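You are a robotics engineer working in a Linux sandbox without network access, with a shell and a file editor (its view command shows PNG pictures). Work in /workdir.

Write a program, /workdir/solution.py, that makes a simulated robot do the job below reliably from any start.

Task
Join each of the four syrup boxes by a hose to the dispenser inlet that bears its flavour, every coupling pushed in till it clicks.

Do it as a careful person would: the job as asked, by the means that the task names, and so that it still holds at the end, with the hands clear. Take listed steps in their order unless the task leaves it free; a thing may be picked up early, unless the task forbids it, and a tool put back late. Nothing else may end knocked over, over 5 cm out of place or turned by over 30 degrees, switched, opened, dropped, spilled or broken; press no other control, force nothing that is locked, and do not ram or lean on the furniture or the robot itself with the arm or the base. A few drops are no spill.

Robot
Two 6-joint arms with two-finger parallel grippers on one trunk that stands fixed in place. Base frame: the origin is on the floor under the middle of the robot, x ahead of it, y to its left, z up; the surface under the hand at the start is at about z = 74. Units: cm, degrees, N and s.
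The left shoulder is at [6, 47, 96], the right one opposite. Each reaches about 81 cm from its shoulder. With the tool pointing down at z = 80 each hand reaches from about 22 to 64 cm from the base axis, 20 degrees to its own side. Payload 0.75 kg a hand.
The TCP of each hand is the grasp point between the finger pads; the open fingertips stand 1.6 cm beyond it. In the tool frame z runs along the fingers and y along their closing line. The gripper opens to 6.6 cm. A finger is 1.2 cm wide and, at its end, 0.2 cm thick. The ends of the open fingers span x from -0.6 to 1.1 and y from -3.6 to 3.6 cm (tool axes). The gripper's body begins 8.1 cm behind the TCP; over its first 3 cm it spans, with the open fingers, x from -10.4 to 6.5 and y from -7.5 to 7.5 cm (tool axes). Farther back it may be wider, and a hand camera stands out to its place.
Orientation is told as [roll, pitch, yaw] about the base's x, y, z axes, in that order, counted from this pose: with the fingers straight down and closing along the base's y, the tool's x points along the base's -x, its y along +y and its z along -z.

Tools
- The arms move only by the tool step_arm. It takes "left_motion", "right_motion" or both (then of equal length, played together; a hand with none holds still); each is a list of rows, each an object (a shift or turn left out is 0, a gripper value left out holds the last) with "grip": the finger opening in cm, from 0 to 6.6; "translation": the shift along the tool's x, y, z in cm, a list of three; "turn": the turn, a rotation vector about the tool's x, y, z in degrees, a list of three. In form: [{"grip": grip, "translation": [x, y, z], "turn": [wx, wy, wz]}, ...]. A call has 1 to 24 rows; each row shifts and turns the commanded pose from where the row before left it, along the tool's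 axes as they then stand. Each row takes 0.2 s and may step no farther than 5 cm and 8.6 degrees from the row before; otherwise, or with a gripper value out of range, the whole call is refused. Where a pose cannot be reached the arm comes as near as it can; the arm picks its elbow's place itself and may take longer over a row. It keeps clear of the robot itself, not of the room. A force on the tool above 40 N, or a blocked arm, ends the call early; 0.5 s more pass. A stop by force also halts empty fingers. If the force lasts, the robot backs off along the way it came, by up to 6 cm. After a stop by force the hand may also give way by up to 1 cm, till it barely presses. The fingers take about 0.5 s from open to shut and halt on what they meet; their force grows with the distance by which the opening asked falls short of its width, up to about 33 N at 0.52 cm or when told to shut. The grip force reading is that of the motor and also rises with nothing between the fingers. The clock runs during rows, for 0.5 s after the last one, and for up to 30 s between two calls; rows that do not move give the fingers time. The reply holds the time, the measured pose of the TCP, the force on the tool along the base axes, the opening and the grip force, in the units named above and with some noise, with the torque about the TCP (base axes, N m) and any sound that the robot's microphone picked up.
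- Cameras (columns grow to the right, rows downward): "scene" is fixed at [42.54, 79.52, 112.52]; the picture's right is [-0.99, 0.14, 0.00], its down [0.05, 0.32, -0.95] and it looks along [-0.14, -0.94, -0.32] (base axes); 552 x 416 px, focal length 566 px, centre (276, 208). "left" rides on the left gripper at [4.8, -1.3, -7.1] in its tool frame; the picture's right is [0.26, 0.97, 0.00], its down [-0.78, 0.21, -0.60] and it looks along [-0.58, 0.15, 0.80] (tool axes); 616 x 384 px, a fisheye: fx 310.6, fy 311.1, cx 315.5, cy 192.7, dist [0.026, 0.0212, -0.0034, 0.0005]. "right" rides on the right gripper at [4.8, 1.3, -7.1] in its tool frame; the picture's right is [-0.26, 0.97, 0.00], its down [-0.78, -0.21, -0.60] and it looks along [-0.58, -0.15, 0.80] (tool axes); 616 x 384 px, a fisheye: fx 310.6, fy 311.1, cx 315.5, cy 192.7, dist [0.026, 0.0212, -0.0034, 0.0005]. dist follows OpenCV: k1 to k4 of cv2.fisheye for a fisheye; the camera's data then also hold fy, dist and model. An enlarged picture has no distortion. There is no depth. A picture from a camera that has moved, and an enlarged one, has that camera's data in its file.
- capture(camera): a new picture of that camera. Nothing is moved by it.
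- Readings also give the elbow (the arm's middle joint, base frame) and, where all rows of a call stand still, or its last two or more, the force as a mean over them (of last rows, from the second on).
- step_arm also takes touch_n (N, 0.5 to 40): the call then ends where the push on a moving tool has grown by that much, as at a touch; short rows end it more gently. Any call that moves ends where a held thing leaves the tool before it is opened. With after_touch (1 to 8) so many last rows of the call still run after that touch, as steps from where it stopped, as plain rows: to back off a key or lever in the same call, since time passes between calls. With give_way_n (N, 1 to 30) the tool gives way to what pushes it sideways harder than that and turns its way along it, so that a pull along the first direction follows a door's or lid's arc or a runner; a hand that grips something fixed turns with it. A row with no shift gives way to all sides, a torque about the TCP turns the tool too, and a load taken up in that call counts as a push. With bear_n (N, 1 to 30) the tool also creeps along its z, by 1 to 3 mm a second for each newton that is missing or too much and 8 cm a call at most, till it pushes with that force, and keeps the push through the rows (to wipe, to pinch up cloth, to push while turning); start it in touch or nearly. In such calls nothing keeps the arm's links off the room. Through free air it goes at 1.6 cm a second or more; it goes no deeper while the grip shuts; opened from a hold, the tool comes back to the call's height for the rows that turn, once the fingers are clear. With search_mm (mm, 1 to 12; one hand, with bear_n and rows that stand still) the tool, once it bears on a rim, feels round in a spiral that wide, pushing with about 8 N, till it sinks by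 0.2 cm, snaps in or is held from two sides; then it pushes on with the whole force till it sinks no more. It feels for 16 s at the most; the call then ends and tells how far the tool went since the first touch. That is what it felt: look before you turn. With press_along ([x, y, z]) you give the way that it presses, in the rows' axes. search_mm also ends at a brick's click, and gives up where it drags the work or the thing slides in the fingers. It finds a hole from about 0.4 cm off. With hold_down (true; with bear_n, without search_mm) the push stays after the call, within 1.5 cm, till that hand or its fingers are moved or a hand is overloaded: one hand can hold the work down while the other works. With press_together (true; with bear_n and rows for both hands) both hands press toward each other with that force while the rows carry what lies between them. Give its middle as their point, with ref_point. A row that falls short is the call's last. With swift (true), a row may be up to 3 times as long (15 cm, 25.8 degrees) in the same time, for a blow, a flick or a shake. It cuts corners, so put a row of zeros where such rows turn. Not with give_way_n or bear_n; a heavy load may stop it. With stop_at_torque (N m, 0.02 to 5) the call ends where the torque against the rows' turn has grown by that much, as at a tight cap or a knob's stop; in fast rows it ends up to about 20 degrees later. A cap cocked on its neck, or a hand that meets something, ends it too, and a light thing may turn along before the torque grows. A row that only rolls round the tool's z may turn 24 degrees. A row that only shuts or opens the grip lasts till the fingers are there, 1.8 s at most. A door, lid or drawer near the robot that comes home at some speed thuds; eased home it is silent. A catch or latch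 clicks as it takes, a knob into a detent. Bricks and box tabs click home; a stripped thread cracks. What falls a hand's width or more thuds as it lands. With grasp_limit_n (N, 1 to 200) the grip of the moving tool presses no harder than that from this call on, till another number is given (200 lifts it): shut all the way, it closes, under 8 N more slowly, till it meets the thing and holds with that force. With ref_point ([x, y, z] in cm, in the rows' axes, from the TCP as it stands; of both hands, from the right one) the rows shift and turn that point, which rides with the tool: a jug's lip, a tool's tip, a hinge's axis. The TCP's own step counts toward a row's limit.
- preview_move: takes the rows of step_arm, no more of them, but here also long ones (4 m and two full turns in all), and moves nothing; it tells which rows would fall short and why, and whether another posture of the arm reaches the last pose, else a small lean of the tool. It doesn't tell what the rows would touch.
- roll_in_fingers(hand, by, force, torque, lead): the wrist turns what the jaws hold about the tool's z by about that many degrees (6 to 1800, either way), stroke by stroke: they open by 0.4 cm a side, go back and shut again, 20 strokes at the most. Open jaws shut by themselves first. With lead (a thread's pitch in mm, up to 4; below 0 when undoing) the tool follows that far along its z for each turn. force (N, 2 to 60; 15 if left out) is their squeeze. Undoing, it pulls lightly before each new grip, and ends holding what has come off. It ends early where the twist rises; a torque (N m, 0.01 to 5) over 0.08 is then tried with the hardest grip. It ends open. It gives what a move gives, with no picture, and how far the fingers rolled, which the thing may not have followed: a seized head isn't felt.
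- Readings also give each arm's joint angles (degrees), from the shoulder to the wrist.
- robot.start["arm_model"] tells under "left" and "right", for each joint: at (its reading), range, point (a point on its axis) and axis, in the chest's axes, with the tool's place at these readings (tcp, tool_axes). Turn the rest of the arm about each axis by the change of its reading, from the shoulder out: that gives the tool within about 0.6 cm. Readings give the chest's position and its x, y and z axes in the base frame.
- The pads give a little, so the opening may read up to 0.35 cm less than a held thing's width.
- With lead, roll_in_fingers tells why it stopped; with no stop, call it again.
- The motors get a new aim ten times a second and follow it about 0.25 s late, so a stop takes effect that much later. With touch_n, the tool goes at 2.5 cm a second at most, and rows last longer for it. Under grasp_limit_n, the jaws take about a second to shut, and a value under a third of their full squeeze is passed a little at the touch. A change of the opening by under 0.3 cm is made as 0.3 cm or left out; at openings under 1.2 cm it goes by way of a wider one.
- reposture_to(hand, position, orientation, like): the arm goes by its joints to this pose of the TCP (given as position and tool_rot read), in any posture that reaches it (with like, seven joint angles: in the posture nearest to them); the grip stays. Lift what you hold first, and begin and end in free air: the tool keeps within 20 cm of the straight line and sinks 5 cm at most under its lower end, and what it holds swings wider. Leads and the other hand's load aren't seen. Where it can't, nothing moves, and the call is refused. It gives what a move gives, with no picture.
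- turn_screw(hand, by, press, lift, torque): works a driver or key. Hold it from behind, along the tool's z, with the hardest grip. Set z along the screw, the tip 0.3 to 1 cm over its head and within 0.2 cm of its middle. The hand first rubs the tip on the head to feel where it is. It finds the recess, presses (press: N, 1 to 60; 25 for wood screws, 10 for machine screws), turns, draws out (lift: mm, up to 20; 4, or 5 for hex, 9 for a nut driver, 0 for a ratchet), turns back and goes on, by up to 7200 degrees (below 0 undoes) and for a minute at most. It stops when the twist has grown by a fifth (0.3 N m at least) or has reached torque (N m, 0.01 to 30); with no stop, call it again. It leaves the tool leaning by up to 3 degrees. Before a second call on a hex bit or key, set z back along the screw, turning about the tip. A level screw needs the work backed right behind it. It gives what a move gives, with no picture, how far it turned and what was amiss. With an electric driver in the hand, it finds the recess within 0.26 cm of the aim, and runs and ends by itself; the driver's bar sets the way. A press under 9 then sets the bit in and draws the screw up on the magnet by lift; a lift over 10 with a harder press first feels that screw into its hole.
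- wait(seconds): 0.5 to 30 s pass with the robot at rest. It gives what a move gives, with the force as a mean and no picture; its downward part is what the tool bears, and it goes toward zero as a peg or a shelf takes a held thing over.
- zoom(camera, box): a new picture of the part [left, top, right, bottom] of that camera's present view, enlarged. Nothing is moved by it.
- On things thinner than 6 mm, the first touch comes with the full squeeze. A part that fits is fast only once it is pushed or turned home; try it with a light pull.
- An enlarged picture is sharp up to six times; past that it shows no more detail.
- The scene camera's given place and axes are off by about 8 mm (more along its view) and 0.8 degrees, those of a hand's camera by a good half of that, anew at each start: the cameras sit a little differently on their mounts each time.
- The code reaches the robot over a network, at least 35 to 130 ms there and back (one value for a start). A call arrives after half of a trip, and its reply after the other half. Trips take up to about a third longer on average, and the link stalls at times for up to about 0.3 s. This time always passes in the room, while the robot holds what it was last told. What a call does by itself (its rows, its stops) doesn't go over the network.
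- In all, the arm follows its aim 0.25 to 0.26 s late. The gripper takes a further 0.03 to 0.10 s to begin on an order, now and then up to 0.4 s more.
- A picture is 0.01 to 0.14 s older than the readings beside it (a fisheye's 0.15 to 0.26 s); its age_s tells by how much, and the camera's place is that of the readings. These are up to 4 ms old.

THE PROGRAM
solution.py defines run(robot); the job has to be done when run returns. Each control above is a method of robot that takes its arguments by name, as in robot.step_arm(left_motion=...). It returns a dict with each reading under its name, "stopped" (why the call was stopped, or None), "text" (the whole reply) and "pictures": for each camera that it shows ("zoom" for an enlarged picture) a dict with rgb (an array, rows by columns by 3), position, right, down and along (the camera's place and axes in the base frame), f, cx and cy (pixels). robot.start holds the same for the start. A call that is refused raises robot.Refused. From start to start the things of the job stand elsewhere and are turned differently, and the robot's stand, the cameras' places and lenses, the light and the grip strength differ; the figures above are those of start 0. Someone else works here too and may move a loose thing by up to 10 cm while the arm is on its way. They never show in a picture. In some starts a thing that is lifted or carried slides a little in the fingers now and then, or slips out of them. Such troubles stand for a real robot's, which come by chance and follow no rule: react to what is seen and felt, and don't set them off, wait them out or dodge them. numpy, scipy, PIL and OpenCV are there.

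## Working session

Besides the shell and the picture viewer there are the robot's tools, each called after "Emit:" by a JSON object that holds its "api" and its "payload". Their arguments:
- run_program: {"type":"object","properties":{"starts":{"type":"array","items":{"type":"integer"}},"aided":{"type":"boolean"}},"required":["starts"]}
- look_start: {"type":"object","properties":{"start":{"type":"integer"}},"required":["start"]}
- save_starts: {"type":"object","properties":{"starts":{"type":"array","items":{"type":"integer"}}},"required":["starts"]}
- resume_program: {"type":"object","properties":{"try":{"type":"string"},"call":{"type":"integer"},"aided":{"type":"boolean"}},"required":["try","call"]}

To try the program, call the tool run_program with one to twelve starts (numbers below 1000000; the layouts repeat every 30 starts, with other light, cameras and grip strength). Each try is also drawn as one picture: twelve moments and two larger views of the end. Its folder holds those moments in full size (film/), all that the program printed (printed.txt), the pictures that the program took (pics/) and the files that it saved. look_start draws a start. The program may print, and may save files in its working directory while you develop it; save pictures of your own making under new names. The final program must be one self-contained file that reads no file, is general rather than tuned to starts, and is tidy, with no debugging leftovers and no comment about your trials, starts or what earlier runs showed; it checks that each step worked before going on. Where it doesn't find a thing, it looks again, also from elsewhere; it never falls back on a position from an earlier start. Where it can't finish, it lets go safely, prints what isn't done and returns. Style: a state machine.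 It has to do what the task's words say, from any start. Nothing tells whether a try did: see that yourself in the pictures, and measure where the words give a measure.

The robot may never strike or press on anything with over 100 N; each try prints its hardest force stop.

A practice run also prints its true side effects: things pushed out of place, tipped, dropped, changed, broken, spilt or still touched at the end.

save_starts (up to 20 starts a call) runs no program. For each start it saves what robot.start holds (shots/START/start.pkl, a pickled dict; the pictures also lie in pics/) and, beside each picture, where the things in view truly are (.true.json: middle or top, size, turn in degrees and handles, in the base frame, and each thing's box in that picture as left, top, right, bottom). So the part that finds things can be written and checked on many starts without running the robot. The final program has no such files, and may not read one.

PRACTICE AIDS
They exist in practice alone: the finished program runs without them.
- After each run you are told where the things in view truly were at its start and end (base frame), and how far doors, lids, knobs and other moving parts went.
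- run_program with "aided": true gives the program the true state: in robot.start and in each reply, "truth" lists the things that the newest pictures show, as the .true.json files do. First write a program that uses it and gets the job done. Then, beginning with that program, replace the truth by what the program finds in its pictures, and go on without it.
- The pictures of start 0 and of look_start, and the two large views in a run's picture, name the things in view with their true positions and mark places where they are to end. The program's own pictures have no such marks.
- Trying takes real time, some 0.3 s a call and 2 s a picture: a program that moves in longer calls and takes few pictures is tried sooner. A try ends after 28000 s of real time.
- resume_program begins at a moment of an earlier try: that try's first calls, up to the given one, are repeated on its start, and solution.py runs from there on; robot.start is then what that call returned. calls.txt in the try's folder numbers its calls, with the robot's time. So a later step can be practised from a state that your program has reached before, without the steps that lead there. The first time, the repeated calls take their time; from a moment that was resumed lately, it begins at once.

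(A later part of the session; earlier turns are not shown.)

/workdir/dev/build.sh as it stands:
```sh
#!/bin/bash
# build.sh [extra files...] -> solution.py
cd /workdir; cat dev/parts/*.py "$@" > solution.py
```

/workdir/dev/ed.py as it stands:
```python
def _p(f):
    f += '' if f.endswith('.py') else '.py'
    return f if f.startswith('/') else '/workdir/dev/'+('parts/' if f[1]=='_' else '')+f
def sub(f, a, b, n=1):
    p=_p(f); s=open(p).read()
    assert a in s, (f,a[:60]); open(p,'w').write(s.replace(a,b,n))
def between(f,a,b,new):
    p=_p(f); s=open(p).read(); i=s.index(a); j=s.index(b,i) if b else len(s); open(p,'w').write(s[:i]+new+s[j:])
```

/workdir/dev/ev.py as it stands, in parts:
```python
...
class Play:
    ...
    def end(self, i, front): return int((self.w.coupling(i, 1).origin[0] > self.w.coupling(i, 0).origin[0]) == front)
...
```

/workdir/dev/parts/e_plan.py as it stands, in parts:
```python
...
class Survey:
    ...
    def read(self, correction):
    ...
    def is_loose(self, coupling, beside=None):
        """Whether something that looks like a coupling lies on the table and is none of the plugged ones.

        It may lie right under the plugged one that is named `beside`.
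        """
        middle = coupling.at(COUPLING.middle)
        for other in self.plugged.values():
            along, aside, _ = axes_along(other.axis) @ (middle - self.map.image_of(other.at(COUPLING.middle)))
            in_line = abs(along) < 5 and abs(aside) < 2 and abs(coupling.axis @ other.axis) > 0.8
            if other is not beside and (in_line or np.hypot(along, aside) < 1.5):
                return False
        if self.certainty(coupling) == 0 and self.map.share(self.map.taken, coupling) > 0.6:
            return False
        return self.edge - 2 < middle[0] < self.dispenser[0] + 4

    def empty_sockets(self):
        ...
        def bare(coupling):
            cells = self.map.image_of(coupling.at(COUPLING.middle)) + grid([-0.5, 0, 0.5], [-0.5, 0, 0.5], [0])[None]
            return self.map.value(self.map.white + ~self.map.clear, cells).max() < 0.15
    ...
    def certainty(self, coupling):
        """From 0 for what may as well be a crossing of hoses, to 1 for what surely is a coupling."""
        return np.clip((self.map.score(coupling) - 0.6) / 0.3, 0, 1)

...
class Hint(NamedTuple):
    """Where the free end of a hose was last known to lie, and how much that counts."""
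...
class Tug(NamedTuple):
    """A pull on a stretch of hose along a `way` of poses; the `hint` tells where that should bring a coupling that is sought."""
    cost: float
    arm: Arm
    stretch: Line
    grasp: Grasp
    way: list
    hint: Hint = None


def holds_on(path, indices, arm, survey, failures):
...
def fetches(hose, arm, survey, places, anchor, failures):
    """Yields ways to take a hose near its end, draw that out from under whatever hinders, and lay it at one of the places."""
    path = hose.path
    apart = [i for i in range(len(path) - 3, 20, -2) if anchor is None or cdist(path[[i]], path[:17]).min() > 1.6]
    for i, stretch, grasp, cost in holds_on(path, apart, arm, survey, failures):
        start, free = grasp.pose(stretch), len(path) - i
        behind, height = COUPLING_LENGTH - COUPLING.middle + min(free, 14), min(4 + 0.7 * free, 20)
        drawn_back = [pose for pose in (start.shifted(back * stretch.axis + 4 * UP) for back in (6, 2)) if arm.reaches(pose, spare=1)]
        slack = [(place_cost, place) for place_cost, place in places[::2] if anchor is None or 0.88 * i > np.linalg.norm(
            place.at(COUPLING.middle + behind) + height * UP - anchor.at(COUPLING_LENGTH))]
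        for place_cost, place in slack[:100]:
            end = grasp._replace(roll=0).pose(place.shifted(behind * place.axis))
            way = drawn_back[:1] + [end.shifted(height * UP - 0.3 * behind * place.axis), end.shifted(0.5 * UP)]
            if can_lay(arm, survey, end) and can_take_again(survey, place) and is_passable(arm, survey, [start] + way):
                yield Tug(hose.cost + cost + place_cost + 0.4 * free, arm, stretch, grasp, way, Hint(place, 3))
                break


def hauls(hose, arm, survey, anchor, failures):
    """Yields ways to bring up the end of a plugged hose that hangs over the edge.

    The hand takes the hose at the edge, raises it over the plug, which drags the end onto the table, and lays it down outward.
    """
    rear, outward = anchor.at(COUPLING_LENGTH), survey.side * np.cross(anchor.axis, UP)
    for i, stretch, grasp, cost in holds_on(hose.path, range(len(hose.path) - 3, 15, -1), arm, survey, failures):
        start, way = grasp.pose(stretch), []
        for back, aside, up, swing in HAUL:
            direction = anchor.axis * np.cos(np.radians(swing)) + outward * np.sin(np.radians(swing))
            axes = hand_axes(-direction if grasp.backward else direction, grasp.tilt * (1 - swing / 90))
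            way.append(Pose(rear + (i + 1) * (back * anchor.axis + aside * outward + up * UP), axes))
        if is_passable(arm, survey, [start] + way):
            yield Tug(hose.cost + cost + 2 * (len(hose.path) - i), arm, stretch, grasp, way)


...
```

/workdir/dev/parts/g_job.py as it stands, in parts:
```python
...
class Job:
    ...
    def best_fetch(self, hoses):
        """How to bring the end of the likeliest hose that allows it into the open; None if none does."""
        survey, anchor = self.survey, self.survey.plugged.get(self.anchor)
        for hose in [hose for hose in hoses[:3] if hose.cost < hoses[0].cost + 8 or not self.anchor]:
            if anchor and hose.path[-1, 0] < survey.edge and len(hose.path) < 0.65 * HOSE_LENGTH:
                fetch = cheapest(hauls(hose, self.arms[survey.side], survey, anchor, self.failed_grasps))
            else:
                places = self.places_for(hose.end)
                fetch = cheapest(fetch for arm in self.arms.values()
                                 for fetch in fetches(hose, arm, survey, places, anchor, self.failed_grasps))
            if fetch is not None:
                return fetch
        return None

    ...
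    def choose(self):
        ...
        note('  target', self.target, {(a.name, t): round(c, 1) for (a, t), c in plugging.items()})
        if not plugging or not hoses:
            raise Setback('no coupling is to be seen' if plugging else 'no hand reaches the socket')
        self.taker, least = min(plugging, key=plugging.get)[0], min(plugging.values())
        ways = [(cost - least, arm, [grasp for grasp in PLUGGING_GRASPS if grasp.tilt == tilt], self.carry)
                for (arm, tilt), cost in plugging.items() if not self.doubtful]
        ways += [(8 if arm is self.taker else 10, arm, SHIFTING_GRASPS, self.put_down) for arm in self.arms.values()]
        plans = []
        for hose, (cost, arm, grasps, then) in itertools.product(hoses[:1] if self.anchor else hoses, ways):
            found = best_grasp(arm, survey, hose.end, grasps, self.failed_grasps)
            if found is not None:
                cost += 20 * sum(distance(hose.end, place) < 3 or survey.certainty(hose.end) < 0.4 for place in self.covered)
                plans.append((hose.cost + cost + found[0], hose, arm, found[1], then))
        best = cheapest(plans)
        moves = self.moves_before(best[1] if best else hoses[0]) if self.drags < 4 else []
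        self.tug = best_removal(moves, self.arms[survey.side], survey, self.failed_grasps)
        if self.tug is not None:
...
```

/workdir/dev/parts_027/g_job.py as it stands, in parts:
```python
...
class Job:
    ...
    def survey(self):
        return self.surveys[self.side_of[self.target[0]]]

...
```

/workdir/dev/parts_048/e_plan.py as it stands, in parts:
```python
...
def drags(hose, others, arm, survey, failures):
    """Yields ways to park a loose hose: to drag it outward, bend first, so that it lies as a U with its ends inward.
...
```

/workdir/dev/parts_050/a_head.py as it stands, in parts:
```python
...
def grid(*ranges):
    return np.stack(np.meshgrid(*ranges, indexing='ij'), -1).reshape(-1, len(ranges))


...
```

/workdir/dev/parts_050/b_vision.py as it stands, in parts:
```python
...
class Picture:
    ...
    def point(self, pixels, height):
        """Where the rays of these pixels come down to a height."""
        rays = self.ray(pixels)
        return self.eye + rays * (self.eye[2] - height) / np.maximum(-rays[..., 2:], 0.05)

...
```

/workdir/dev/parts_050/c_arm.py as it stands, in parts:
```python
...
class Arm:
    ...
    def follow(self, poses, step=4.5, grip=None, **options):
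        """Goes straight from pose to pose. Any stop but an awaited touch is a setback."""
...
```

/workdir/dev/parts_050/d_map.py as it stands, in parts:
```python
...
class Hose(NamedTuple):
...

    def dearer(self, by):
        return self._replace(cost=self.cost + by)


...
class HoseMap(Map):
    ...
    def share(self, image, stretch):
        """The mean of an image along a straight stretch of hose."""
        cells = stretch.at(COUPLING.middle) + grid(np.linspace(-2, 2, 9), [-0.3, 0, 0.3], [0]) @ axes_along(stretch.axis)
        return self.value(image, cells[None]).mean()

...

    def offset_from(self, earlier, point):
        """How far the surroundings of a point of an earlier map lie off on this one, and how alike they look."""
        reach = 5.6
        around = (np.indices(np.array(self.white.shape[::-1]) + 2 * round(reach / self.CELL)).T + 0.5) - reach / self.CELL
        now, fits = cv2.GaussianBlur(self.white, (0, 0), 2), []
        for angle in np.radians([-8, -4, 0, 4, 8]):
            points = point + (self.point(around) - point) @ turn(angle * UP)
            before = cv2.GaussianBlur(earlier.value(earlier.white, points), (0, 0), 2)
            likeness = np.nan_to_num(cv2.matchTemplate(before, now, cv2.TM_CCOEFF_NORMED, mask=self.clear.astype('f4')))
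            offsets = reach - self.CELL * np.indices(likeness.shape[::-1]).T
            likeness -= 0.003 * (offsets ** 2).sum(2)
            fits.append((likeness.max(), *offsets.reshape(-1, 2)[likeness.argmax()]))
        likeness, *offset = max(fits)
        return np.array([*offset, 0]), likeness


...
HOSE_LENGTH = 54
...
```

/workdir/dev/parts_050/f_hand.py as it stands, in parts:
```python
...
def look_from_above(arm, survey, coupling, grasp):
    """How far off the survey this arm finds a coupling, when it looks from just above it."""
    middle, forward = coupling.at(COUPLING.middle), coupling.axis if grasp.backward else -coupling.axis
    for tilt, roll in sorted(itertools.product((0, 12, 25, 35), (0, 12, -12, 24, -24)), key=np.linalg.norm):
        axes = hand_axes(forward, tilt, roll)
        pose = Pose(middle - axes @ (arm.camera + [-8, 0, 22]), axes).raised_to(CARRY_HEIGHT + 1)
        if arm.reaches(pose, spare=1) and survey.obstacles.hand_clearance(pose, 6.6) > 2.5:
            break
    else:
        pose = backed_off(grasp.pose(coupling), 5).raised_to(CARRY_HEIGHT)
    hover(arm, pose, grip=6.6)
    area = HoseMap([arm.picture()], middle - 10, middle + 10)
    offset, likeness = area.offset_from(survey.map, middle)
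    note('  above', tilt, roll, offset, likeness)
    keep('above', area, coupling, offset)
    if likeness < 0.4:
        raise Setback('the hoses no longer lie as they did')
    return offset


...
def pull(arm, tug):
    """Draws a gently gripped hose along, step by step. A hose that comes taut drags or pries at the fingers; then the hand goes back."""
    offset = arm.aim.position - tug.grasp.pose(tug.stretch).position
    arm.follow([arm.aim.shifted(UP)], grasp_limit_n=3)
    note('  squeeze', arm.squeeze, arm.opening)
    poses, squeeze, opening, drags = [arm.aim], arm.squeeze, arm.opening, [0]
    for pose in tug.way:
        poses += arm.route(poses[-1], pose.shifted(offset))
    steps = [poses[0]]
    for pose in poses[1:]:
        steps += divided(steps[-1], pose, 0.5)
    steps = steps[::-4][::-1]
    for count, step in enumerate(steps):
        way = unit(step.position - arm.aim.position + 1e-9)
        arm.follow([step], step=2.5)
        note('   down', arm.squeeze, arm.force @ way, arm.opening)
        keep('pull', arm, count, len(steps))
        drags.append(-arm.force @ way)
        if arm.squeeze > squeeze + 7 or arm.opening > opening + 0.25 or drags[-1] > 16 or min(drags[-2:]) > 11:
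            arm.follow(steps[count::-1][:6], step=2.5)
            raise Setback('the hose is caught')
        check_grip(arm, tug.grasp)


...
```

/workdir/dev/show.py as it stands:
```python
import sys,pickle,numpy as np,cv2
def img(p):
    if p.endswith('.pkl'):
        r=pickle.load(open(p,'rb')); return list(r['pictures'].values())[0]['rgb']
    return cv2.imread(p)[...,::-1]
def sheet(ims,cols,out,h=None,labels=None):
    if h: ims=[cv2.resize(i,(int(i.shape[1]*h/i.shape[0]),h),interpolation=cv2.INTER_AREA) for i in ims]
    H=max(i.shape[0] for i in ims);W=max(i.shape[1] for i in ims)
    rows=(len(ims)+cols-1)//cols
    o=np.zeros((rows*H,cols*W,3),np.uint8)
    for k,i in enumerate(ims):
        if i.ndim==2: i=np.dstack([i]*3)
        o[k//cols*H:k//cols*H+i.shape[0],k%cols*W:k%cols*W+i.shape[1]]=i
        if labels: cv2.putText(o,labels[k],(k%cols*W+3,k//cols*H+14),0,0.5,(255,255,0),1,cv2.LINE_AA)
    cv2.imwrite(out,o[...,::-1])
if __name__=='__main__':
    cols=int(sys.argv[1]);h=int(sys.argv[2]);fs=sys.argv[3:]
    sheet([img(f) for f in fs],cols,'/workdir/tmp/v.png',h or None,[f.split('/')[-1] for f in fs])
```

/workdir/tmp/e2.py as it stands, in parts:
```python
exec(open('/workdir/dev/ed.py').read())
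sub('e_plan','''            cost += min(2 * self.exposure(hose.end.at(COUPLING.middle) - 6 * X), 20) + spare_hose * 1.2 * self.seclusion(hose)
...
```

```bash
cd /workdir; for r in 044 045 046 047 048 049 050; do echo -n "$r: "; for f in runs/${r}_start*/log.txt; do grep -h '  squeeze' $f 2>/dev/null | awk '{printf "%d ", $2}'; echo -n "| "; done; echo; done; grep -B3 -A3 '  squeeze 2[0-9]' runs/048_start46/log.txt | head -30; head -c 1500 runs/051_start37/calls.txt
```

```text
044: 28 22 5 27 5 | 13 22 28 | 26 4 28 28 19 26 | 20 13 5 12 26 33 12 | 5 3 5 | 28 26 5 2 4 | 
045: 5 23 3 28 4 14 18 19 20 4 13 13 4 4 4 4 4 4 | 27 26 | 26 3 | 5 4 5 27 | 28 21 21 5 4 3 4 5 4 28 4 5 5 5 15 4 5 | 5 25 20 29 | 5 4 18 5 | 28 4 27 20 15 | 25 27 25 | 26 19 26 | 
046: 23 27 | 22 20 | 3 26 | 18 | 16 29 | 20 27 | 
047: 4 28 | 28 5 | 3 26 13 5 | 24 29 27 4 5 5 4 17 28 2 5 5 28 4 26 24 23 25 21 | 5 2 15 5 | 5 5 4 | 
048: 29 27 29 5 15 | 28 16 3 29 3 | 20 21 27 5 | 26 14 16 22 21 4 15 4 29 | 27 23 4 | 18 5 5 5 5 | 25 19 22 24 4 | 28 29 | 
049: 4 13 6 26 | 26 5 | 5 21 | 13 5 5 14 17 | 13 26 | 
050: 28 25 21 20 | 5 3 5 4 4 13 | 27 28 24 13 23 | 5 | 5 | 5 4 3 26 15 | 4 5 29 | 
   down [-0.24 -0.06 -0.06] [-5.8 -2.8 11.5] #12
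  opening 0.65 #12
[88] draw_free #12
  squeeze 26.40 0.65 #12
   down 26.30 0.58 0.65 #12
   down 26.80 -4.20 0.65 #12
   down 25.90 -4.60 0.65 #12
--
   down [-0.1   0.02 -0.03] [-7.1 -2.6 11.3] #67
  opening 0.65 #67
[438] draw_free #67
  squeeze 22.30 0.63 #67
   down 22.40 -4.90 0.63 #67
   down 22.40 -4.48 0.63 #67
   down 22.40 -6.79 0.63 #67
--
   down [ 0.03 -0.14 -0.03] [-4.  -1.9 11.1] #98
  opening 0.61 #98
[622] draw_free #98
  squeeze 21.40 0.60 #98
   down 21.60 -4.30 0.60 #98
   down 21.90 -2.78 0.60 #98
   down 21.70 -1.36 0.60 #98
--
   down [-0.    0.05  0.02] [-4.1  1.1  8.4] #220
  opening 0.61 #220
[1363] draw_free #220
  squeeze 29.00 0.61 #220
   down 29.40 -6.55 0.61 #220
   down 28.30 -5.76 0.61 #220
1 2.6 s step_arm
2 5.2 s step_arm
3 5.2 s capture
4 5.5 s capture
5 6.9 s step_arm
6 7.0 s capture
7 8.4 s step_arm
8 8.4 s capture
9 9.8 s step_arm
10 9.9 s capture
11 11.5 s step_arm
12 11.6 s capture
13 14.7 s step_arm
14 17.7 s step_arm
15 17.8 s capture
16 18.1 s capture
17 19.5 s step_arm
18 19.5 s capture
19 20.9 s step_arm
20 21.0 s capture
21 22.4 s step_arm
22 22.4 s capture
23 24.1 s step_arm
24 24.1 s capture
25 27.3 s step_arm
26 27.4 s capture
27 28.8 s step_arm
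28 28.8 s capture
29 30.2 s step_arm
30 30.3 s capture
31 31.7 s step_arm
32 31.8 s capture
33 33.4 s step_arm
34 33.4 s capture
35 45.1 s step_arm
36 47.0 s step_arm
37 47.1 s capture
38 49.1 s step_arm
39 49.2 s capture
40 50.4 s step_arm
41 50.5 s capture
42 51.7 s step_arm
43 52.6 s step_arm
44 53.6 s step_arm
45 54.6 s step_arm
46 55.6 s step_arm
47 56.5 s step_arm
48 57.5 s step_arm
49 58.5 s step_arm
50 59.4 s step_arm
51 61.8 s step_arm
52 62.8 s step_arm
53 63.8 s step_arm
54 64.7 s step_arm
55 65.7 s step_arm
56 66.9 s step_arm
57 67.8 s step_arm
58 68.8 s step_arm
59 69.8 s step_arm
60 70.8 s step_arm
61 71.7 s step_arm
62 72.7 s step_arm
63 73.7 s step_arm
64 74.6 s step_arm
65 75.6 s step_arm
66 76.6 s step_arm
67 77.5 s step_arm
68 78.5 s step_arm
69 79.5 s step_arm
70 81.9 s step_arm
71 87.2 s step_arm
72 89.2 s step_arm
73 89.3 s capture
74 90.7 s step_arm
75 90.7 s capture
76 92.1 s step_arm
77 92.2 s capture
78 93.6 s step_arm
79 93.7 s capture
80 95.1 s step_arm
81 95.1 s capture
82 10
```

```bash
cd /workdir; export OMP_NUM_THREADS=1 OPENBLAS_NUM_THREADS=1; grep -c EMPTY runs/0[2-5]*/log.txt | grep -v ':0'; cat > tmp/e1.py <<'EOF'
exec(open('/workdir/dev/ed.py').read())
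sub('d_map','def offset_from(self, earlier, point):','def offset_from(self, earlier, point, edge):')
sub('d_map',"""        now, fits = cv2.GaussianBlur(self.white, (0, 0), 2), []
""","""        now, fits = cv2.GaussianBlur(self.white, (0, 0), 2), []
        table = (self.clear & (self.points[..., 0] > min(edge, point[0] - 1))).astype('f4')
""")
sub('d_map',"mask=self.clear.astype('f4')))","mask=table))")
sub('f_hand',"area.offset_from(survey.map, middle)","area.offset_from(survey.map, middle, survey.edge)")
sub('d_map','''    def dearer(self, by):
''','''    def hangs(self, edge):
        """Whether the way leaves the table before the hose's end."""
        return self.path[-1, 0] < edge and len(self.path) < HOSE_LENGTH - 7

    def dearer(self, by):
''')
sub('g_job',"""        for hose, (cost, arm, grasps, then) in itertools.product(hoses[:1] if self.anchor else hoses, ways):""",
"""        # An end that is not seen at all gives way to one that is nearly as likely.
        margin = np.inf if not self.anchor else 4 if hoses[0].hangs(survey.edge) else 0
        for hose, (cost, arm, grasps, then) in itertools.product([hose for hose in hoses if hose.cost <= hoses[0].cost + margin], ways):""")
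sub('g_job',"if anchor and hose.path[-1, 0] < survey.edge and len(hose.path) < 0.65 * HOSE_LENGTH:","if anchor and hose.hangs(survey.edge) and len(hose.path) < 0.7 * HOSE_LENGTH:")
sub('f_hand',"""        if arm.squeeze > squeeze + 7 or arm.opening > opening + 0.25 or drags[-1] > 16 or min(drags[-2:]) > 11:
            arm.follow(steps[count::-1][:6], step=2.5)
""","""        if arm.squeeze > squeeze + 7 or arm.opening > opening + 0.25 or drags[-1] > 16 or tug.tethered and min(drags[-2:]) > 11:
            arm.follow(steps[count::-1][:6 if tug.tethered else None], step=2.5)
""")
sub('e_plan',"""    way: list
    hint: Hint = None
""","""    way: list
    tethered: bool = False
    hint: Hint = None
""")
sub('e_plan','''    """A pull on a stretch of hose along a `way` of poses; the `hint` tells where that should bring a coupling that is sought."""''',
'''    """A pull on a stretch of hose, which is `tethered` if it is plugged in, along a `way` of poses.

    The `hint` tells where that should bring a coupling that is sought.
    """''')
sub('e_plan',"arm, stretch, grasp, way, Hint(place, 3))","arm, stretch, grasp, way, anchor is not None, Hint(place, 3))")
sub('e_plan',"(len(hose.path) - i), arm, stretch, grasp, way)","(len(hose.path) - i), arm, stretch, grasp, way, tethered=True)")
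sub('e_plan',"grid([-0.5, 0, 0.5], [-0.5, 0, 0.5], [0])[None]","grid([-0.5, 0, 0.5], np.arange(-2, 2.1, 0.5), [0])[None]")
EOF
python3 tmp/e1.py; dev/build.sh dev/dbg.py; python3 dev/oc.py 047s37:92 048s49:62 048s43:75 048s44:139 048s44:146 048s50:93 048s50:140 048s46:8; timeout 500 python3 dev/sim.py t1 4,13 2>&1 | tail -5
```

```text
runs/036_start4/log.txt:1
runs/037_start16/log.txt:1
runs/037_start4/log.txt:1
runs/048_start40/log.txt:1
048s49:62   ends 22.9@[-16.67 -21.84] 32.8@[ 21.14 -55.05] 41.9@[ 18.71 -22.6 ] 44.4@[ 40.38 -55.27] tug 41.1 top 17 2s
047s37:92   ends 14.9@[-10.84 -16.4 ] 36.8@[ 53.82 -10.82] 39.8@[37.44 16.32] 39.9@[ 54.21 -14.19] tug 27.0 top 21 3s
048s44:139   ends 31.7@[-17.32 -29.95] 32.4@[ 39.75 -30.42] 47.8@[ 29.75 -33.47] 48.0@[ 24.95 -32.02] 1s
048s43:75   ends 34.2@[ 17.6  -65.48] 42.5@[-13.23 -37.3 ] 63.8@[ 17.41 -36.51] 64.0@[ 49.33 -17.76] no coupling can be grasped 3s
048s44:146   ends 29.7@[-17.29 -29.03] 32.7@[ 40.15 -29.98] 46.7@[ 29.95 -32.62] 48.4@[ 24.95 -31.58] 1s
048s50:93   ends 36.3@[42.65 21.07] 39.5@[28.2  19.86] 40.2@[39.06 19.28] 49.0@[32.2  18.46]   pair 0 20 True False False [(np.int64(12), np.int64(17), np.True_), (np.int64(20), np.int64(27), np.False_), (np.int64(37), np.int64(36), np.False_), (np.int64(47), np. tug 13.9 top 7 5s
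048s50:140   ends 13.4@[38.47 17.19] 25.5@[31.61 17.97] 27.1@[29.23 17.57] 31.3@[26.59 28.79] tug 4.5 top 36 4s
048s46:8   ends 46.1@[50.81 -6.27] 47.0@[32.79 -8.87] 50.3@[45.21 -6.07] 57.1@[39.18 -8.07]   pair 17 0 True False False [(np.int64(30), np.int64(27), np.False_), (np.int64(40), np.int64(37), np.True_)] tug 9.1 top 7 4s
Traceback (most recent call last):
  File "/workdir/dev/sim.py", line 232, in <module>
    st, seed = a.split('.'); cases += [(name, s, int(seed)) for s in (range(30) if st == 'all' else sorted({c[0] for c in CROSS}) if st == 'x' else map(int, st.split(',')))]
    ^^^^^^^^
ValueError: not enough values to unpack (expected 2, got 1)
```

View /workdir/tmp/v.png

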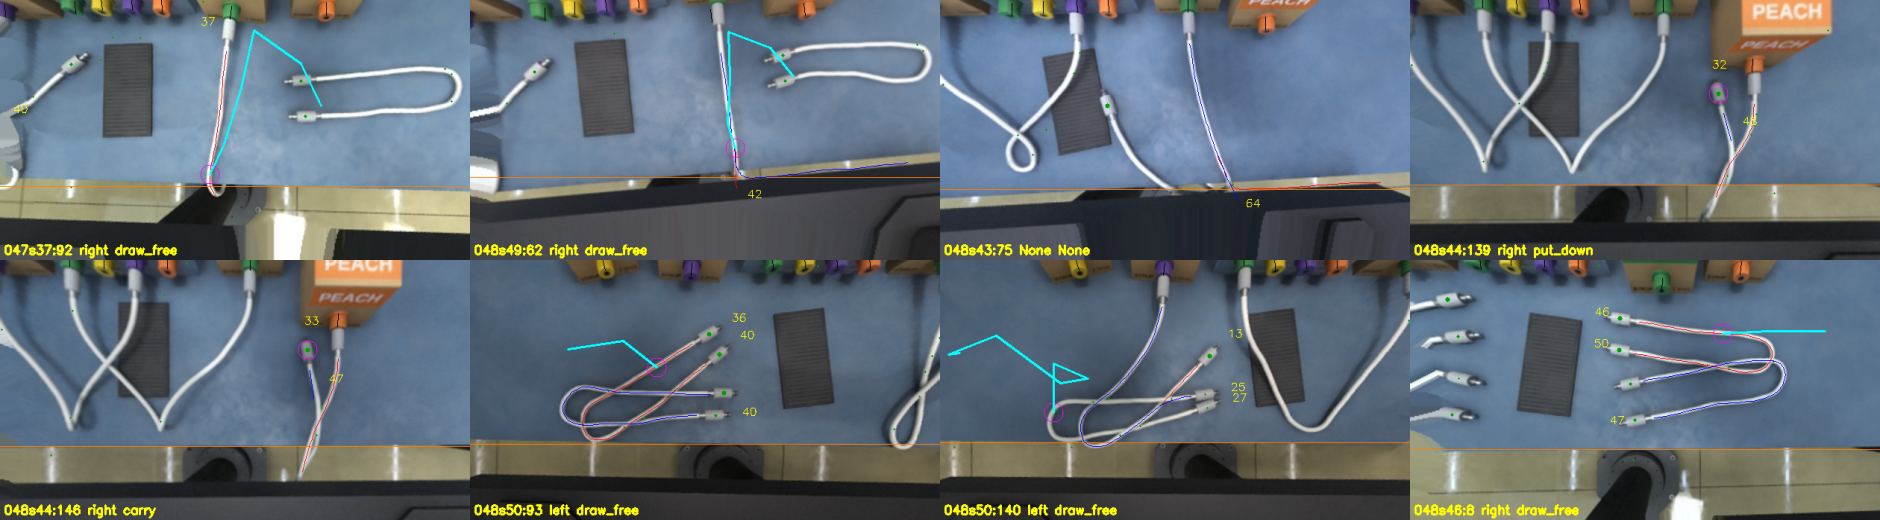

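```bash
cd /workdir; export OMP_NUM_THREADS=1 OPENBLAS_NUM_THREADS=1; cat > tmp/e1.py <<'EOF'
exec(open('/workdir/dev/ed.py').read())
sub('e_plan',"""        if self.certainty(coupling) == 0 and self.map.share(self.map.taken, coupling) > 0.6:""",
"""        if self.certainty(coupling) == 0 and (middle[0] < self.edge + 1.5 or self.map.share(self.map.taken, coupling) > 0.6):""")
EOF
python3 tmp/e1.py; dev/build.sh dev/dbg.py; python3 dev/oc.py 048s43:75 048s49:62; timeout 550 python3 dev/sim.py t1 4,13.1 2>&1 | tail -5; python3 dev/sr.py t1 all | cut -c1-600
```

```text
048s43:75   ends 42.5@[-13.23 -37.3 ] 64.0@[ 49.33 -17.76] 65.1@[ 31.39 -14.02] tug 63.2 top 21 2s
048s49:62   ends 22.9@[-16.67 -21.84] 32.8@[ 21.14 -55.05] 44.4@[ 40.38 -55.27] 49.9@[ 15.24 -50.35] tug 41.1 top 17 2s
t1 ok 2/2 steps 14.5 time 81 {'guard': 1} {'drag': 4, 'fetch': 7, '!draw:hoscau': 1, 'shift': 1}
4.1 ok guard 0:mb R drag|mb R|gb L drag|gb L fetch|4:gb L|mi R fetch|!draw:hoscau|mi R fetch|mi L|8:gi L fetch|gi L|pb R|pi R fetch|12:pi L|lb L|li L
13.1 ok 0:gb L drag|gb L|mb R drag|mb R fetch|4:mb R|gi R|mi R|lb L|8:li L fetch|li R|pb R|pi R shift|12:pi R
```

Emit:
{"api": "run_program", "payload": {"starts": [4,13,16,9,23,3,20,19,10,21], "aided": true}}

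```text
start 4: the program ran to its end; ended at 1078 s after 832 calls; force stops 0; side effects: none; picture: runs/052_start4/film.png
truly, at the start (base frame, cm): syrup hose middle [37.0, 37.4, 74.7]; hose coupling middle [27.8, 24.1, 74.9], turned 156.0 degrees; hose coupling middle [33.7, 21.6, 74.9], turned 159.0 degrees; syrup hose middle [42.8, 32.5, 74.7]; hose coupling middle [42.3, 16.0, 74.9], turned 7.0 degrees; hose coupling middle [49.8, 18.0, 74.9], turned 13.0 degrees; syrup hose middle [27.2, -15.2, 74.5]; hose coupling middle [26.3, 0.9, 74.9], turned 171.0 degrees; hose coupling middle [32.7, 0.0, 74.9], turned 170.0 degrees; syrup hose middle [38.0, -20.6, 74.5]; hose coupling middle [38.0, -4.4, 74.9], turned 168.0 degrees; hose coupling middle [44.2, -5.7, 74.9], turned 167.0 degrees; grape syrup box middle [60.7, 29.6, 79.7], turned -91.0 degrees; lemon syrup box middle [62.9, 43.5, 79.7], turned -90.0 degrees; drip mat middle [39.5, 9.8, 74.2], turned -91.0 degrees; syrup dispenser middle [62.9, 10.0, 89.0], turned -90.0 degrees
truly, at the end (base frame, cm): syrup hose middle [35.8, 17.8, 76.5]; hose coupling middle [49.9, 7.5, 78.2], turned 86.0 degrees; hose coupling middle [47.6, 29.7, 78.2], turned 88.0 degrees; syrup hose middle [36.1, 28.1, 76.6]; hose coupling middle [49.9, 12.5, 78.2], turned -91.0 degrees; hose coupling middle [49.8, 43.5, 78.2], turned -92.0 degrees; syrup hose middle [36.9, 4.3, 77.1]; hose coupling middle [49.9, -9.9, 78.2], turned 81.0 degrees; hose coupling middle [49.9, 17.5, 78.2], turned 88.0 degrees; syrup hose middle [35.3, -10.4, 76.6]; hose coupling middle [49.9, 2.5, 78.2], turned 92.0 degrees; hose coupling middle [49.6, -24.1, 78.2], turned 81.0 degrees; lemon syrup box middle [62.9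, 43.5, 79.7], turned -90.0 degrees; grape syrup box middle [60.7, 29.6, 79.7], turned -91.0 degrees; peach syrup box middle [62.4, -25.6, 79.7], turned -97.0 degrees
rounds 15 setbacks 0 plugged 8

start 13: the program ran to its end; ended at 1387 s after 1082 calls; force stops 0; side effects: sl hose3 a is still touched; picture: runs/052_start13/film.png
truly, at the start (base frame, cm): syrup hose middle [26.3, 17.8, 74.5]; hose coupling middle [23.9, 1.8, 74.9], turned -179.0 degrees; hose coupling middle [30.3, 2.1, 74.9], turned 180.0 degrees; syrup hose middle [38.6, 19.1, 74.5]; hose coupling middle [34.1, 3.6, 74.9], turned 174.0 degrees; hose coupling middle [40.5, 3.1, 74.9], turned 172.0 degrees; syrup hose middle [32.6, -40.4, 74.7]; hose coupling middle [24.1, -26.2, 74.9], turned 24.0 degrees; hose coupling middle [30.0, -25.1, 74.9], turned -50.0 degrees; syrup hose middle [40.0, -37.4, 74.7]; hose coupling middle [36.4, -22.4, 74.9], turned 177.0 degrees; hose coupling middle [42.7, -20.9, 74.9], turned -179.0 degrees; mint syrup box middle [57.9, -30.0, 79.7], turned -90.0 degrees; peach syrup box middle [54.7, -42.9, 79.7], turned -91.0 degrees; syrup dispenser middle [57.9, -10.0, 89.0], turned -90.0 degrees; drip mat middle [33.3, -10.0, 74.2], turned -81.0 degrees
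truly, at the end (base frame, cm): syrup hose middle [32.0, -1.1, 76.0]; hose coupling middle [45.0, 10.0, 78.2], turned -92.0 degrees; hose coupling middle [44.8, -12.4, 78.2], turned -97.0 degrees; syrup hose middle [30.2, 7.3, 77.5]; hose coupling middle [41.0, 23.9, 78.2], turned -93.0 degrees; hose coupling middle [44.8, -7.4, 78.2], turned 91.0 degrees; syrup hose middle [14.5, -24.9, 47.9]; hose coupling middle [18.0, -24.6, 76.0], turned 111.0 degrees; syrup hose middle [31.2, -16.6, 77.1]; hose coupling middle [45.0, -30.0, 78.2], turned -87.0 degrees; hose coupling middle [44.8, -2.5, 78.1], turned -88.0 degrees; peach syrup box middle [54.7, -42.9, 79.7], turned -91.0 degrees; lemon syrup box middle [54.1, 23.8, 79.7], turned -90.0 degrees; mint syrup box middle [58.0, -30.0, 79.7], turned -90.0 degrees; drip mat middle [33.1, -11.6, 74.2], turned -76.0 degrees
rounds 100 setbacks 10 plugged 6
Not done: no coupling has clicked into the peach box.
Not done: no coupling has clicked into the peach inlet.

start 16: the program ran to its end; ended at 1615 s after 1297 calls; force stops 0; side effects: none; picture: runs/052_start16/film.png
truly, at the start (base frame, cm): syrup hose middle [40.8, 33.4, 74.7]; hose coupling middle [34.3, 18.5, 74.9], turned 167.0 degrees; hose coupling middle [40.0, 17.4, 74.9], turned 167.0 degrees; syrup hose middle [47.1, 34.1, 74.6]; hose coupling middle [47.0, 17.9, 74.9], turned 8.0 degrees; hose coupling middle [53.1, 19.3, 74.9], turned 12.0 degrees; syrup hose middle [39.4, -25.8, 74.6]; hose coupling middle [33.2, -10.8, 74.9], turned 11.0 degrees; hose coupling middle [39.5, -9.8, 74.9], turned 13.0 degrees; syrup hose middle [46.1, -23.8, 74.7]; hose coupling middle [45.4, -8.1, 74.9], turned 171.0 degrees;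 hose coupling middle [50.8, -8.2, 74.9], turned 172.0 degrees; drip mat middle [42.8, 4.1, 74.2], turned -97.0 degrees; mint syrup box middle [65.4, -15.2, 79.7], turned -88.0 degrees; syrup dispenser middle [67.9, 5.0, 89.0], turned -90.0 degrees
truly, at the end (base frame, cm): syrup hose middle [41.8, 13.8, 77.1]; hose coupling middle [54.9, 25.0, 78.2], turned 117.0 degrees; hose coupling middle [54.9, 2.6, 78.2], turned -104.0 degrees; syrup hose middle [41.8, 21.0, 77.4]; hose coupling middle [54.4, 36.7, 78.2], turned -66.0 degrees; hose coupling middle [54.9, 7.5, 78.2], turned -88.0 degrees; syrup hose middle [40.4, -15.4, 77.1]; hose coupling middle [54.9, -28.5, 78.2], turned 93.0 degrees; hose coupling middle [54.8, -2.5, 78.2], turned 90.0 degrees; syrup hose middle [41.6, 2.7, 77.3]; hose coupling middle [54.9, 12.5, 78.2], turned -107.0 degrees; hose coupling middle [50.9, -10.8, 78.1], turned -92.0 degrees; lemon syrup box middle [65.9, 42.6, 79.7], turned -63.0 degrees
rounds 24 setbacks 3 plugged 8

start 9: the program ran to its end; ended at 1203 s after 981 calls; force stops 0; side effects: none; picture: runs/052_start9/film.png
truly, at the start (base frame, cm): syrup hose middle [28.7, 26.2, 74.5]; hose coupling middle [28.5, 10.1, 74.9], turned -171.0 degrees; hose coupling middle [34.8, 11.2, 74.9], turned -173.0 degrees; syrup hose middle [40.7, 27.3, 74.5]; hose coupling middle [39.5, 11.2, 74.9], turned -174.0 degrees; hose coupling middle [45.9, 12.0, 74.9], turned -176.0 degrees; syrup hose middle [38.5, -35.6, 74.6]; hose coupling middle [38.3, -19.8, 75.0], turned -121.0 degrees; hose coupling middle [44.2, -20.2, 75.0], turned -114.0 degrees; syrup hose middle [41.0, -25.5, 74.6]; hose coupling middle [31.8, -12.2, 74.9], turned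 -155.0 degrees; hose coupling middle [37.8, -9.7, 74.9], turned -159.0 degrees; drip mat middle [41.3, 1.4, 74.2], turned -87.0 degrees; grape syrup box middle [61.1, 20.1, 79.7], turned -87.0 degrees; mint syrup box middle [61.1, -20.2, 79.7], turned -89.0 degrees; syrup dispenser middle [62.9, 0.0, 89.0], turned -90.0 degrees
truly, at the end (base frame, cm): syrup hose middle [35.9, 7.6, 76.3]; hose coupling middle [48.2, 19.4, 78.2], turned -87.0 degrees; hose coupling middle [49.8, -2.4, 78.2], turned 89.0 degrees; syrup hose middle [37.2, 17.9, 77.5]; hose coupling middle [49.9, 33.5, 78.2], turned -90.0 degrees; hose coupling middle [49.9, 2.5, 78.2], turned 82.0 degrees; syrup hose middle [36.2, -20.4, 77.7]; hose coupling middle [49.2, -34.3, 78.2], turned -94.0 degrees; hose coupling middle [49.9, -7.6, 78.2], turned 91.0 degrees; syrup hose middle [34.9, -6.2, 76.1]; hose coupling middle [49.8, 7.5, 78.2], turned -88.0 degrees; hose coupling middle [48.0, -20.5, 78.2], turned -89.0 degrees; peach syrup box middle [62.2, -35.2, 79.7], turned -94.0 degrees; lemon syrup box middle [62.9, 33.5, 79.7], turned -90.0 degrees
rounds 19 setbacks 1 plugged 8

start 23: the program ran to its end; ended at 1219 s after 1009 calls; force stops 0; side effects: none; picture: runs/052_start23/film.png
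truly, at the start (base frame, cm): syrup hose middle [35.4, 34.8, 74.5]; hose coupling middle [33.8, 18.8, 74.9], turned -176.0 degrees; hose coupling middle [40.2, 19.4, 74.9], turned -178.0 degrees; syrup hose middle [50.6, 35.3, 74.5]; hose coupling middle [44.8, 20.3, 74.9], turned 169.0 degrees; hose coupling middle [51.1, 19.2, 74.9], turned 167.0 degrees; syrup hose middle [37.2, -23.0, 74.8]; hose coupling middle [30.4, -8.5, 74.9], turned 8.0 degrees; hose coupling middle [37.7, -6.5, 75.0], turned -108.0 degrees; syrup hose middle [39.1, -20.0, 74.8]; hose coupling middle [43.7, -4.7, 74.9], turned -26.0 degrees; hose coupling middle [48.7, -7.1, 74.9], turned -25.0 degrees; drip mat middle [42.7, 6.2, 74.2], turned -87.0 degrees; grape syrup box middle [67.9, 25.0, 79.7], turned -90.0 degrees; mint syrup box middle [67.9, -15.0, 79.7], turned -90.0 degrees; syrup dispenser middle [67.9, 5.0, 89.0], turned -90.0 degrees
truly, at the end (base frame, cm): syrup hose middle [41.9, 13.8, 76.2]; hose coupling middle [54.9, 24.9, 78.2], turned -91.0 degrees; hose coupling middle [54.8, 2.5, 78.2], turned 91.0 degrees; syrup hose middle [44.4, 22.8, 76.8]; hose coupling middle [54.9, 7.5, 78.2], turned 89.0 degrees; hose coupling middle [54.7, 38.3, 78.2], turned 90.0 degrees; syrup hose middle [40.7, -1.2, 75.9]; hose coupling middle [55.0, 12.5, 78.2], turned -83.0 degrees; hose coupling middle [54.9, -15.0, 78.2], turned 21.0 degrees; syrup hose middle [38.8, -14.5, 76.6]; hose coupling middle [51.7, -28.1, 78.2], turned 140.0 degrees; hose coupling middle [54.9, -2.5, 78.2], turned 92.0 degrees
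rounds 18 setbacks 2 plugged 8

start 3: the program ran to its end; ended at 1705 s after 1322 calls; force stops 0; side effects: none; picture: runs/052_start3/film.png
truly, at the start (base frame, cm): syrup hose middle [31.1, 27.1, 75.0]; hose coupling middle [29.2, 11.9, 75.0], turned -171.0 degrees; hose coupling middle [35.4, 11.8, 74.9], turned -166.0 degrees; syrup hose middle [38.1, 25.9, 75.4]; hose coupling middle [49.8, 15.9, 74.9], turned 44.0 degrees; hose coupling middle [53.1, 20.9, 75.0], turned 53.0 degrees; syrup hose middle [46.1, -28.8, 74.5]; hose coupling middle [33.9, -18.2, 74.9], turned -144.0 degrees; hose coupling middle [39.0, -14.3, 74.9], turned -143.0 degrees; syrup hose middle [52.0, -28.3, 77.9]; hose coupling middle [45.8, -14.8, 74.9], turned 15.0 degrees; hose coupling middle [52.0, -13.1, 74.9], turned 13.0 degrees; drip mat middle [44.1, -3.4, 74.2], turned -88.0 degrees; grape syrup box middle [66.3, 14.1, 79.7], turned -90.0 degrees; mint syrup box middle [67.1, -23.7, 79.7], turned -89.0 degrees; syrup dispenser middle [67.9, -5.0, 89.0], turned -90.0 degrees
truly, at the end (base frame, cm): syrup hose middle [40.6, 11.1, 77.8]; hose coupling middle [52.8, 28.5, 78.2], turned 111.0 degrees; hose coupling middle [54.9, -2.5, 78.2], turned 90.0 degrees; syrup hose middle [39.2, 2.9, 75.8]; hose coupling middle [54.8, -7.5, 78.2], turned -98.0 degrees; hose coupling middle [53.3, 14.2, 78.2], turned -158.0 degrees; syrup hose middle [40.1, -10.4, 76.1]; hose coupling middle [54.9, 2.5, 78.2], turned 89.0 degrees; hose coupling middle [54.1, -23.9, 78.2], turned 78.0 degrees; syrup hose middle [40.4, -26.6, 76.6]; hose coupling middle [54.9, -12.5, 78.2], turned 90.0 degrees; hose coupling middle [54.5, -39.6, 78.2], turned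 83.0 degrees; lemon syrup box middle [65.1, 32.7, 79.7], turned -72.0 degrees
rounds 24 setbacks 5 plugged 8

start 20: the program ran to its end; ended at 1270 s after 973 calls; force stops 0; side effects: sl hose2 a on the floor; sl hose2 b on the floor; picture: runs/052_start20/film.png
truly, at the start (base frame, cm): syrup hose middle [29.5, 35.6, 75.0]; hose coupling middle [28.2, 20.6, 74.9], turned 3.0 degrees; hose coupling middle [32.1, 19.2, 75.0], turned -34.0 degrees; syrup hose middle [31.6, 34.0, 74.7]; hose coupling middle [38.7, 20.2, 74.9], turned 39.0 degrees; hose coupling middle [42.3, 22.0, 74.9], turned 31.0 degrees; syrup hose middle [33.2, -26.1, 74.5]; hose coupling middle [29.3, -10.5, 74.9], turned -178.0 degrees; hose coupling middle [35.7, -10.2, 74.9], turned -179.0 degrees; syrup hose middle [44.8, -22.0, 74.5]; hose coupling middle [41.1, -6.3, 74.9], turned -179.0 degrees; hose coupling middle [47.5, -6.1, 74.9], turned -180.0 degrees; drip mat middle [38.5, 4.7, 74.2], turned -82.0 degrees; mint syrup box middle [62.9, -15.0, 79.7], turned -90.0 degrees; peach syrup box middle [61.3, -31.4, 79.7], turned -104.0 degrees; syrup dispenser middle [62.9, 5.0, 89.0], turned -90.0 degrees
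truly, at the end (base frame, cm): syrup hose middle [34.9, 13.9, 77.9]; hose coupling middle [48.6, 25.6, 78.2], turned 88.0 degrees; hose coupling middle [49.9, 2.5, 78.2], turned 90.0 degrees; syrup hose middle [36.8, -0.8, 77.1]; hose coupling middle [49.8, -15.0, 78.2], turned 85.0 degrees; hose coupling middle [49.9, 12.5, 78.2], turned 90.0 degrees; syrup hose middle [36.1, -14.3, 77.5]; hose coupling middle [48.7, -28.2, 78.2], turned 75.0 degrees; hose coupling middle [49.9, -2.5, 78.2], turned 89.0 degrees; lemon syrup box middle [61.7, 42.0, 79.7], turned -75.0 degrees; peach syrup box middle [61.3, -31.4, 79.7], turned -104.0 degrees; grape syrup box middle [61.5, 25.0, 79.7], turned -93.0 degrees
rounds 100 setbacks 10 plugged 6
Not done: no coupling has clicked into the lemon box.
Not done: no coupling has clicked into the lemon inlet.

start 19: the program ran to its end; ended at 1441 s after 1132 calls; force stops 0; side effects: none; picture: runs/052_start19/film.png
truly, at the start (base frame, cm): syrup hose middle [31.4, 28.2, 74.5]; hose coupling middle [24.3, 13.8, 74.9], turned 162.0 degrees; hose coupling middle [30.5, 12.1, 74.9], turned 166.0 degrees; syrup hose middle [39.8, 26.3, 74.7]; hose coupling middle [36.4, 10.6, 74.9], turned -3.0 degrees; hose coupling middle [42.3, 10.5, 74.9], turned -3.0 degrees; syrup hose middle [25.0, -27.5, 74.5]; hose coupling middle [20.9, -11.9, 74.9], turned -177.0 degrees; hose coupling middle [27.2, -11.6, 74.9], turned -179.0 degrees; syrup hose middle [40.9, -29.7, 74.5]; hose coupling middle [34.1, -15.8, 74.9], turned -156.0 degrees; hose coupling middle [39.9, -13.1, 74.9], turned -158.0 degrees; mint syrup box middle [57.9, -20.0, 79.7], turned -90.0 degrees; peach syrup box middle [55.0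, -33.6, 79.7], turned -87.0 degrees; syrup dispenser middle [57.9, 0.0, 89.0], turned -90.0 degrees; drip mat middle [35.1, 1.3, 74.2], turned -90.0 degrees
truly, at the end (base frame, cm): syrup hose middle [30.8, 8.8, 78.1]; hose coupling middle [44.9, 20.0, 78.2], turned 91.0 degrees; hose coupling middle [44.9, -2.5, 78.2], turned 89.0 degrees; syrup hose middle [31.6, 15.7, 80.5]; hose coupling middle [44.4, 32.8, 78.2], turned 108.0 degrees; hose coupling middle [44.9, 2.5, 78.2], turned 90.0 degrees; syrup hose middle [30.9, -6.6, 76.7]; hose coupling middle [44.9, 7.5, 78.2], turned -89.0 degrees; hose coupling middle [44.9, -19.9, 78.2], turned -91.0 degrees; syrup hose middle [31.3, -20.5, 76.8]; hose coupling middle [41.9, -34.2, 78.2], turned -88.0 degrees; hose coupling middle [44.9, -7.6, 78.2], turned 91.0 degrees; peach syrup box middle [55.0, -33.6, 79.7], turned -87.0 degrees; lemon syrup box middle [56.9, 36.5, 79.7], turned -74.0 degrees; mint syrup box middle [58.0, -20.0, 79.7], turned -90.0 degrees; grape syrup box middle [57.9, 20.0, 79.7], turned -90.0 degrees
rounds 20 setbacks 2 plugged 8

start 10: the program ran to its end; ended at 1796 s after 1451 calls; force stops 0; side effects: none; picture: runs/052_start10/film.png
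truly, at the start (base frame, cm): syrup hose middle [23.5, 16.7, 74.5]; hose coupling middle [21.3, 0.8, 74.9], turned -178.0 degrees; hose coupling middle [27.6, 1.1, 74.9], turned -180.0 degrees; syrup hose middle [37.2, 19.4, 74.5]; hose coupling middle [34.0, 3.6, 74.9], turned 179.0 degrees; hose coupling middle [40.4, 3.6, 74.9], turned 177.0 degrees; syrup hose middle [25.1, -42.8, 74.7]; hose coupling middle [22.8, -26.5, 74.9], turned -2.0 degrees; hose coupling middle [29.4, -27.7, 74.9], turned -1.0 degrees; syrup hose middle [32.8, -36.8, 74.7]; hose coupling middle [33.5, -21.0, 74.9], turned -18.0 degrees; hose coupling middle [39.9, -21.9, 74.9], turned 164.0 degrees; drip mat middle [35.6, -10.0, 74.2], turned -91.0 degrees; mint syrup box middle [57.9, -30.0, 79.7], turned -90.0 degrees; grape syrup box middle [56.7, 10.2, 79.7], turned -91.0 degrees; syrup dispenser middle [57.9, -10.0, 89.0], turned -90.0 degrees
truly, at the end (base frame, cm): syrup hose middle [32.0, -0.9, 77.8]; hose coupling middle [45.0, -12.5, 78.2], turned -91.0 degrees; hose coupling middle [43.9, 10.7, 78.1], turned -92.0 degrees; syrup hose middle [32.1, 8.6, 79.0]; hose coupling middle [44.7, 24.6, 78.2], turned 90.0 degrees; hose coupling middle [44.9, -7.5, 78.3], turned -74.0 degrees; syrup hose middle [24.9, -36.6, 69.7]; hose coupling middle [44.9, -43.6, 78.2], turned -91.0 degrees; syrup hose middle [32.7, -22.5, 77.9]; hose coupling middle [44.9, -2.6, 78.2], turned 92.0 degrees; hose coupling middle [44.4, -33.2, 78.2], turned 83.0 degrees; peach syrup box middle [57.9, -43.6, 79.7], turned -90.0 degrees; mint syrup box middle [57.3, -31.5, 79.7], turned -83.0 degrees; lemon syrup box middle [57.8, 24.2, 79.7], turned -92.0 degrees; drip mat middle [35.7, -10.3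, 74.2], turned -87.0 degrees
rounds 100 setbacks 10 plugged 7
Not done: no coupling has clicked into the peach inlet.

start 21: the program ran to its end; ended at 1103 s after 901 calls; force stops 0; side effects: none; picture: runs/052_start21/film.png
truly, at the start (base frame, cm): syrup hose middle [33.4, 19.6, 74.5]; hose coupling middle [27.0, 4.8, 74.9], turned 167.0 degrees; hose coupling middle [33.3, 3.5, 74.9], turned 165.0 degrees; syrup hose middle [44.0, 20.4, 74.5]; hose coupling middle [39.3, 4.9, 74.9], turned 173.0 degrees; hose coupling middle [45.6, 4.3, 74.9], turned 171.0 degrees; syrup hose middle [35.7, -39.9, 74.7]; hose coupling middle [28.5, -26.2, 74.9], turned 16.0 degrees; hose coupling middle [30.4, -24.7, 74.9], turned -24.0 degrees; syrup hose middle [41.6, -36.4, 74.7]; hose coupling middle [38.5, -20.6, 74.9], turned 0.0 degrees; hose coupling middle [44.8, -20.7, 74.9], turned -1.0 degrees; drip mat middle [40.8, -6.8, 74.2], turned -91.0 degrees; mint syrup box middle [61.6, -23.8, 79.7], turned -90.0 degrees; grape syrup box middle [62.8, 14.2, 79.7], turned -92.0 degrees; peach syrup box middle [60.3, -41.3, 79.7], turned -106.0 degrees
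truly, at the end (base frame, cm): syrup hose middle [36.9, 3.6, 76.0]; hose coupling middle [49.8, 14.6, 78.2], turned -96.0 degrees; hose coupling middle [49.9, -7.4, 78.2], turned 90.0 degrees; syrup hose middle [36.2, 13.0, 76.3]; hose coupling middle [49.9, -2.5, 78.2], turned 89.0 degrees; hose coupling middle [49.9, 28.5, 78.2], turned -91.0 degrees; syrup hose middle [34.8, -10.3, 76.0]; hose coupling middle [49.9, 2.5, 78.2], turned 85.0 degrees; hose coupling middle [48.5, -23.8, 78.2], turned -87.0 degrees; syrup hose middle [35.7, -23.9, 77.3]; hose coupling middle [47.9, -37.8, 78.2], turned 61.0 degrees; hose coupling middle [50.0, -12.5, 78.2], turned -89.0 degrees; peach syrup box middle [60.5, -41.4, 79.7], turned -106.0 degrees; lemon syrup box middle [62.9, 28.5, 79.7], turned -90.0 degrees; mint syrup box middle [61.6, -23.8, 79.7], turned -90.0 degrees
rounds 16 setbacks 0 plugged 8
```

```bash
cd /workdir; export OMP_NUM_THREADS=1 OPENBLAS_NUM_THREADS=1; cp -r dev/parts dev/parts_052; python3 dev/sum.py 052 | cut -c1-1100; cat dev/maps.py | head -30
```

```text
== 052_start10
"""maps.py RUN:i,j,k ... : sheet of the i-th maps (or #N: last picture of kind map at or before N; dN: that picture)"""
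import sys,glob,os
sys.path.insert(0,'/workdir/dev')
from show import sheet,img
fs=[]
for a in sys.argv[3:]:
    run,idx=a.split(':'); run=run.replace('s','_start'); M=sorted(glob.glob(f'/workdir/runs/{run}/d*_map.jpg'))
    for i in idx.split(','):
        if i[0]=='d': fs+=glob.glob(f'/workdir/runs/{run}/d{int(i[1:]):03d}_*')
        elif i[0]=='#': fs.append([m for m in M if int(os.path.basename(m)[1:4])<=int(i[1:])+1][-1])
        else: fs.append(M[int(i)])
if os.path.exists('/workdir/tmp/v.png'): os.remove('/workdir/tmp/v.png')
sheet([img(f) for f in fs],int(sys.argv[1]),'/workdir/tmp/v.png',int(sys.argv[2]),[f.split('_start')[1].split('_')[0] for f in fs])Traceback (most recent call last):
  File "/workdir/dev/sum.py", line 11, in <module>
    g=re.search(r'place=([\d.]+), tilt=(\d+), roll=(-?\d+), opening=([\d.]+), backward=(\w)',l).groups()
      ^^^^^^^^^^^^^^^^^^^^^^^^^^^^^^^^^^^^^^^^^^^^^^^^^^^^^^^^^^^^^^^^^^^^^^^^^^^^^^^^^^^^^^^^^^^^^^^^
AttributeError: 'NoneType' object has no attribute 'groups'
```

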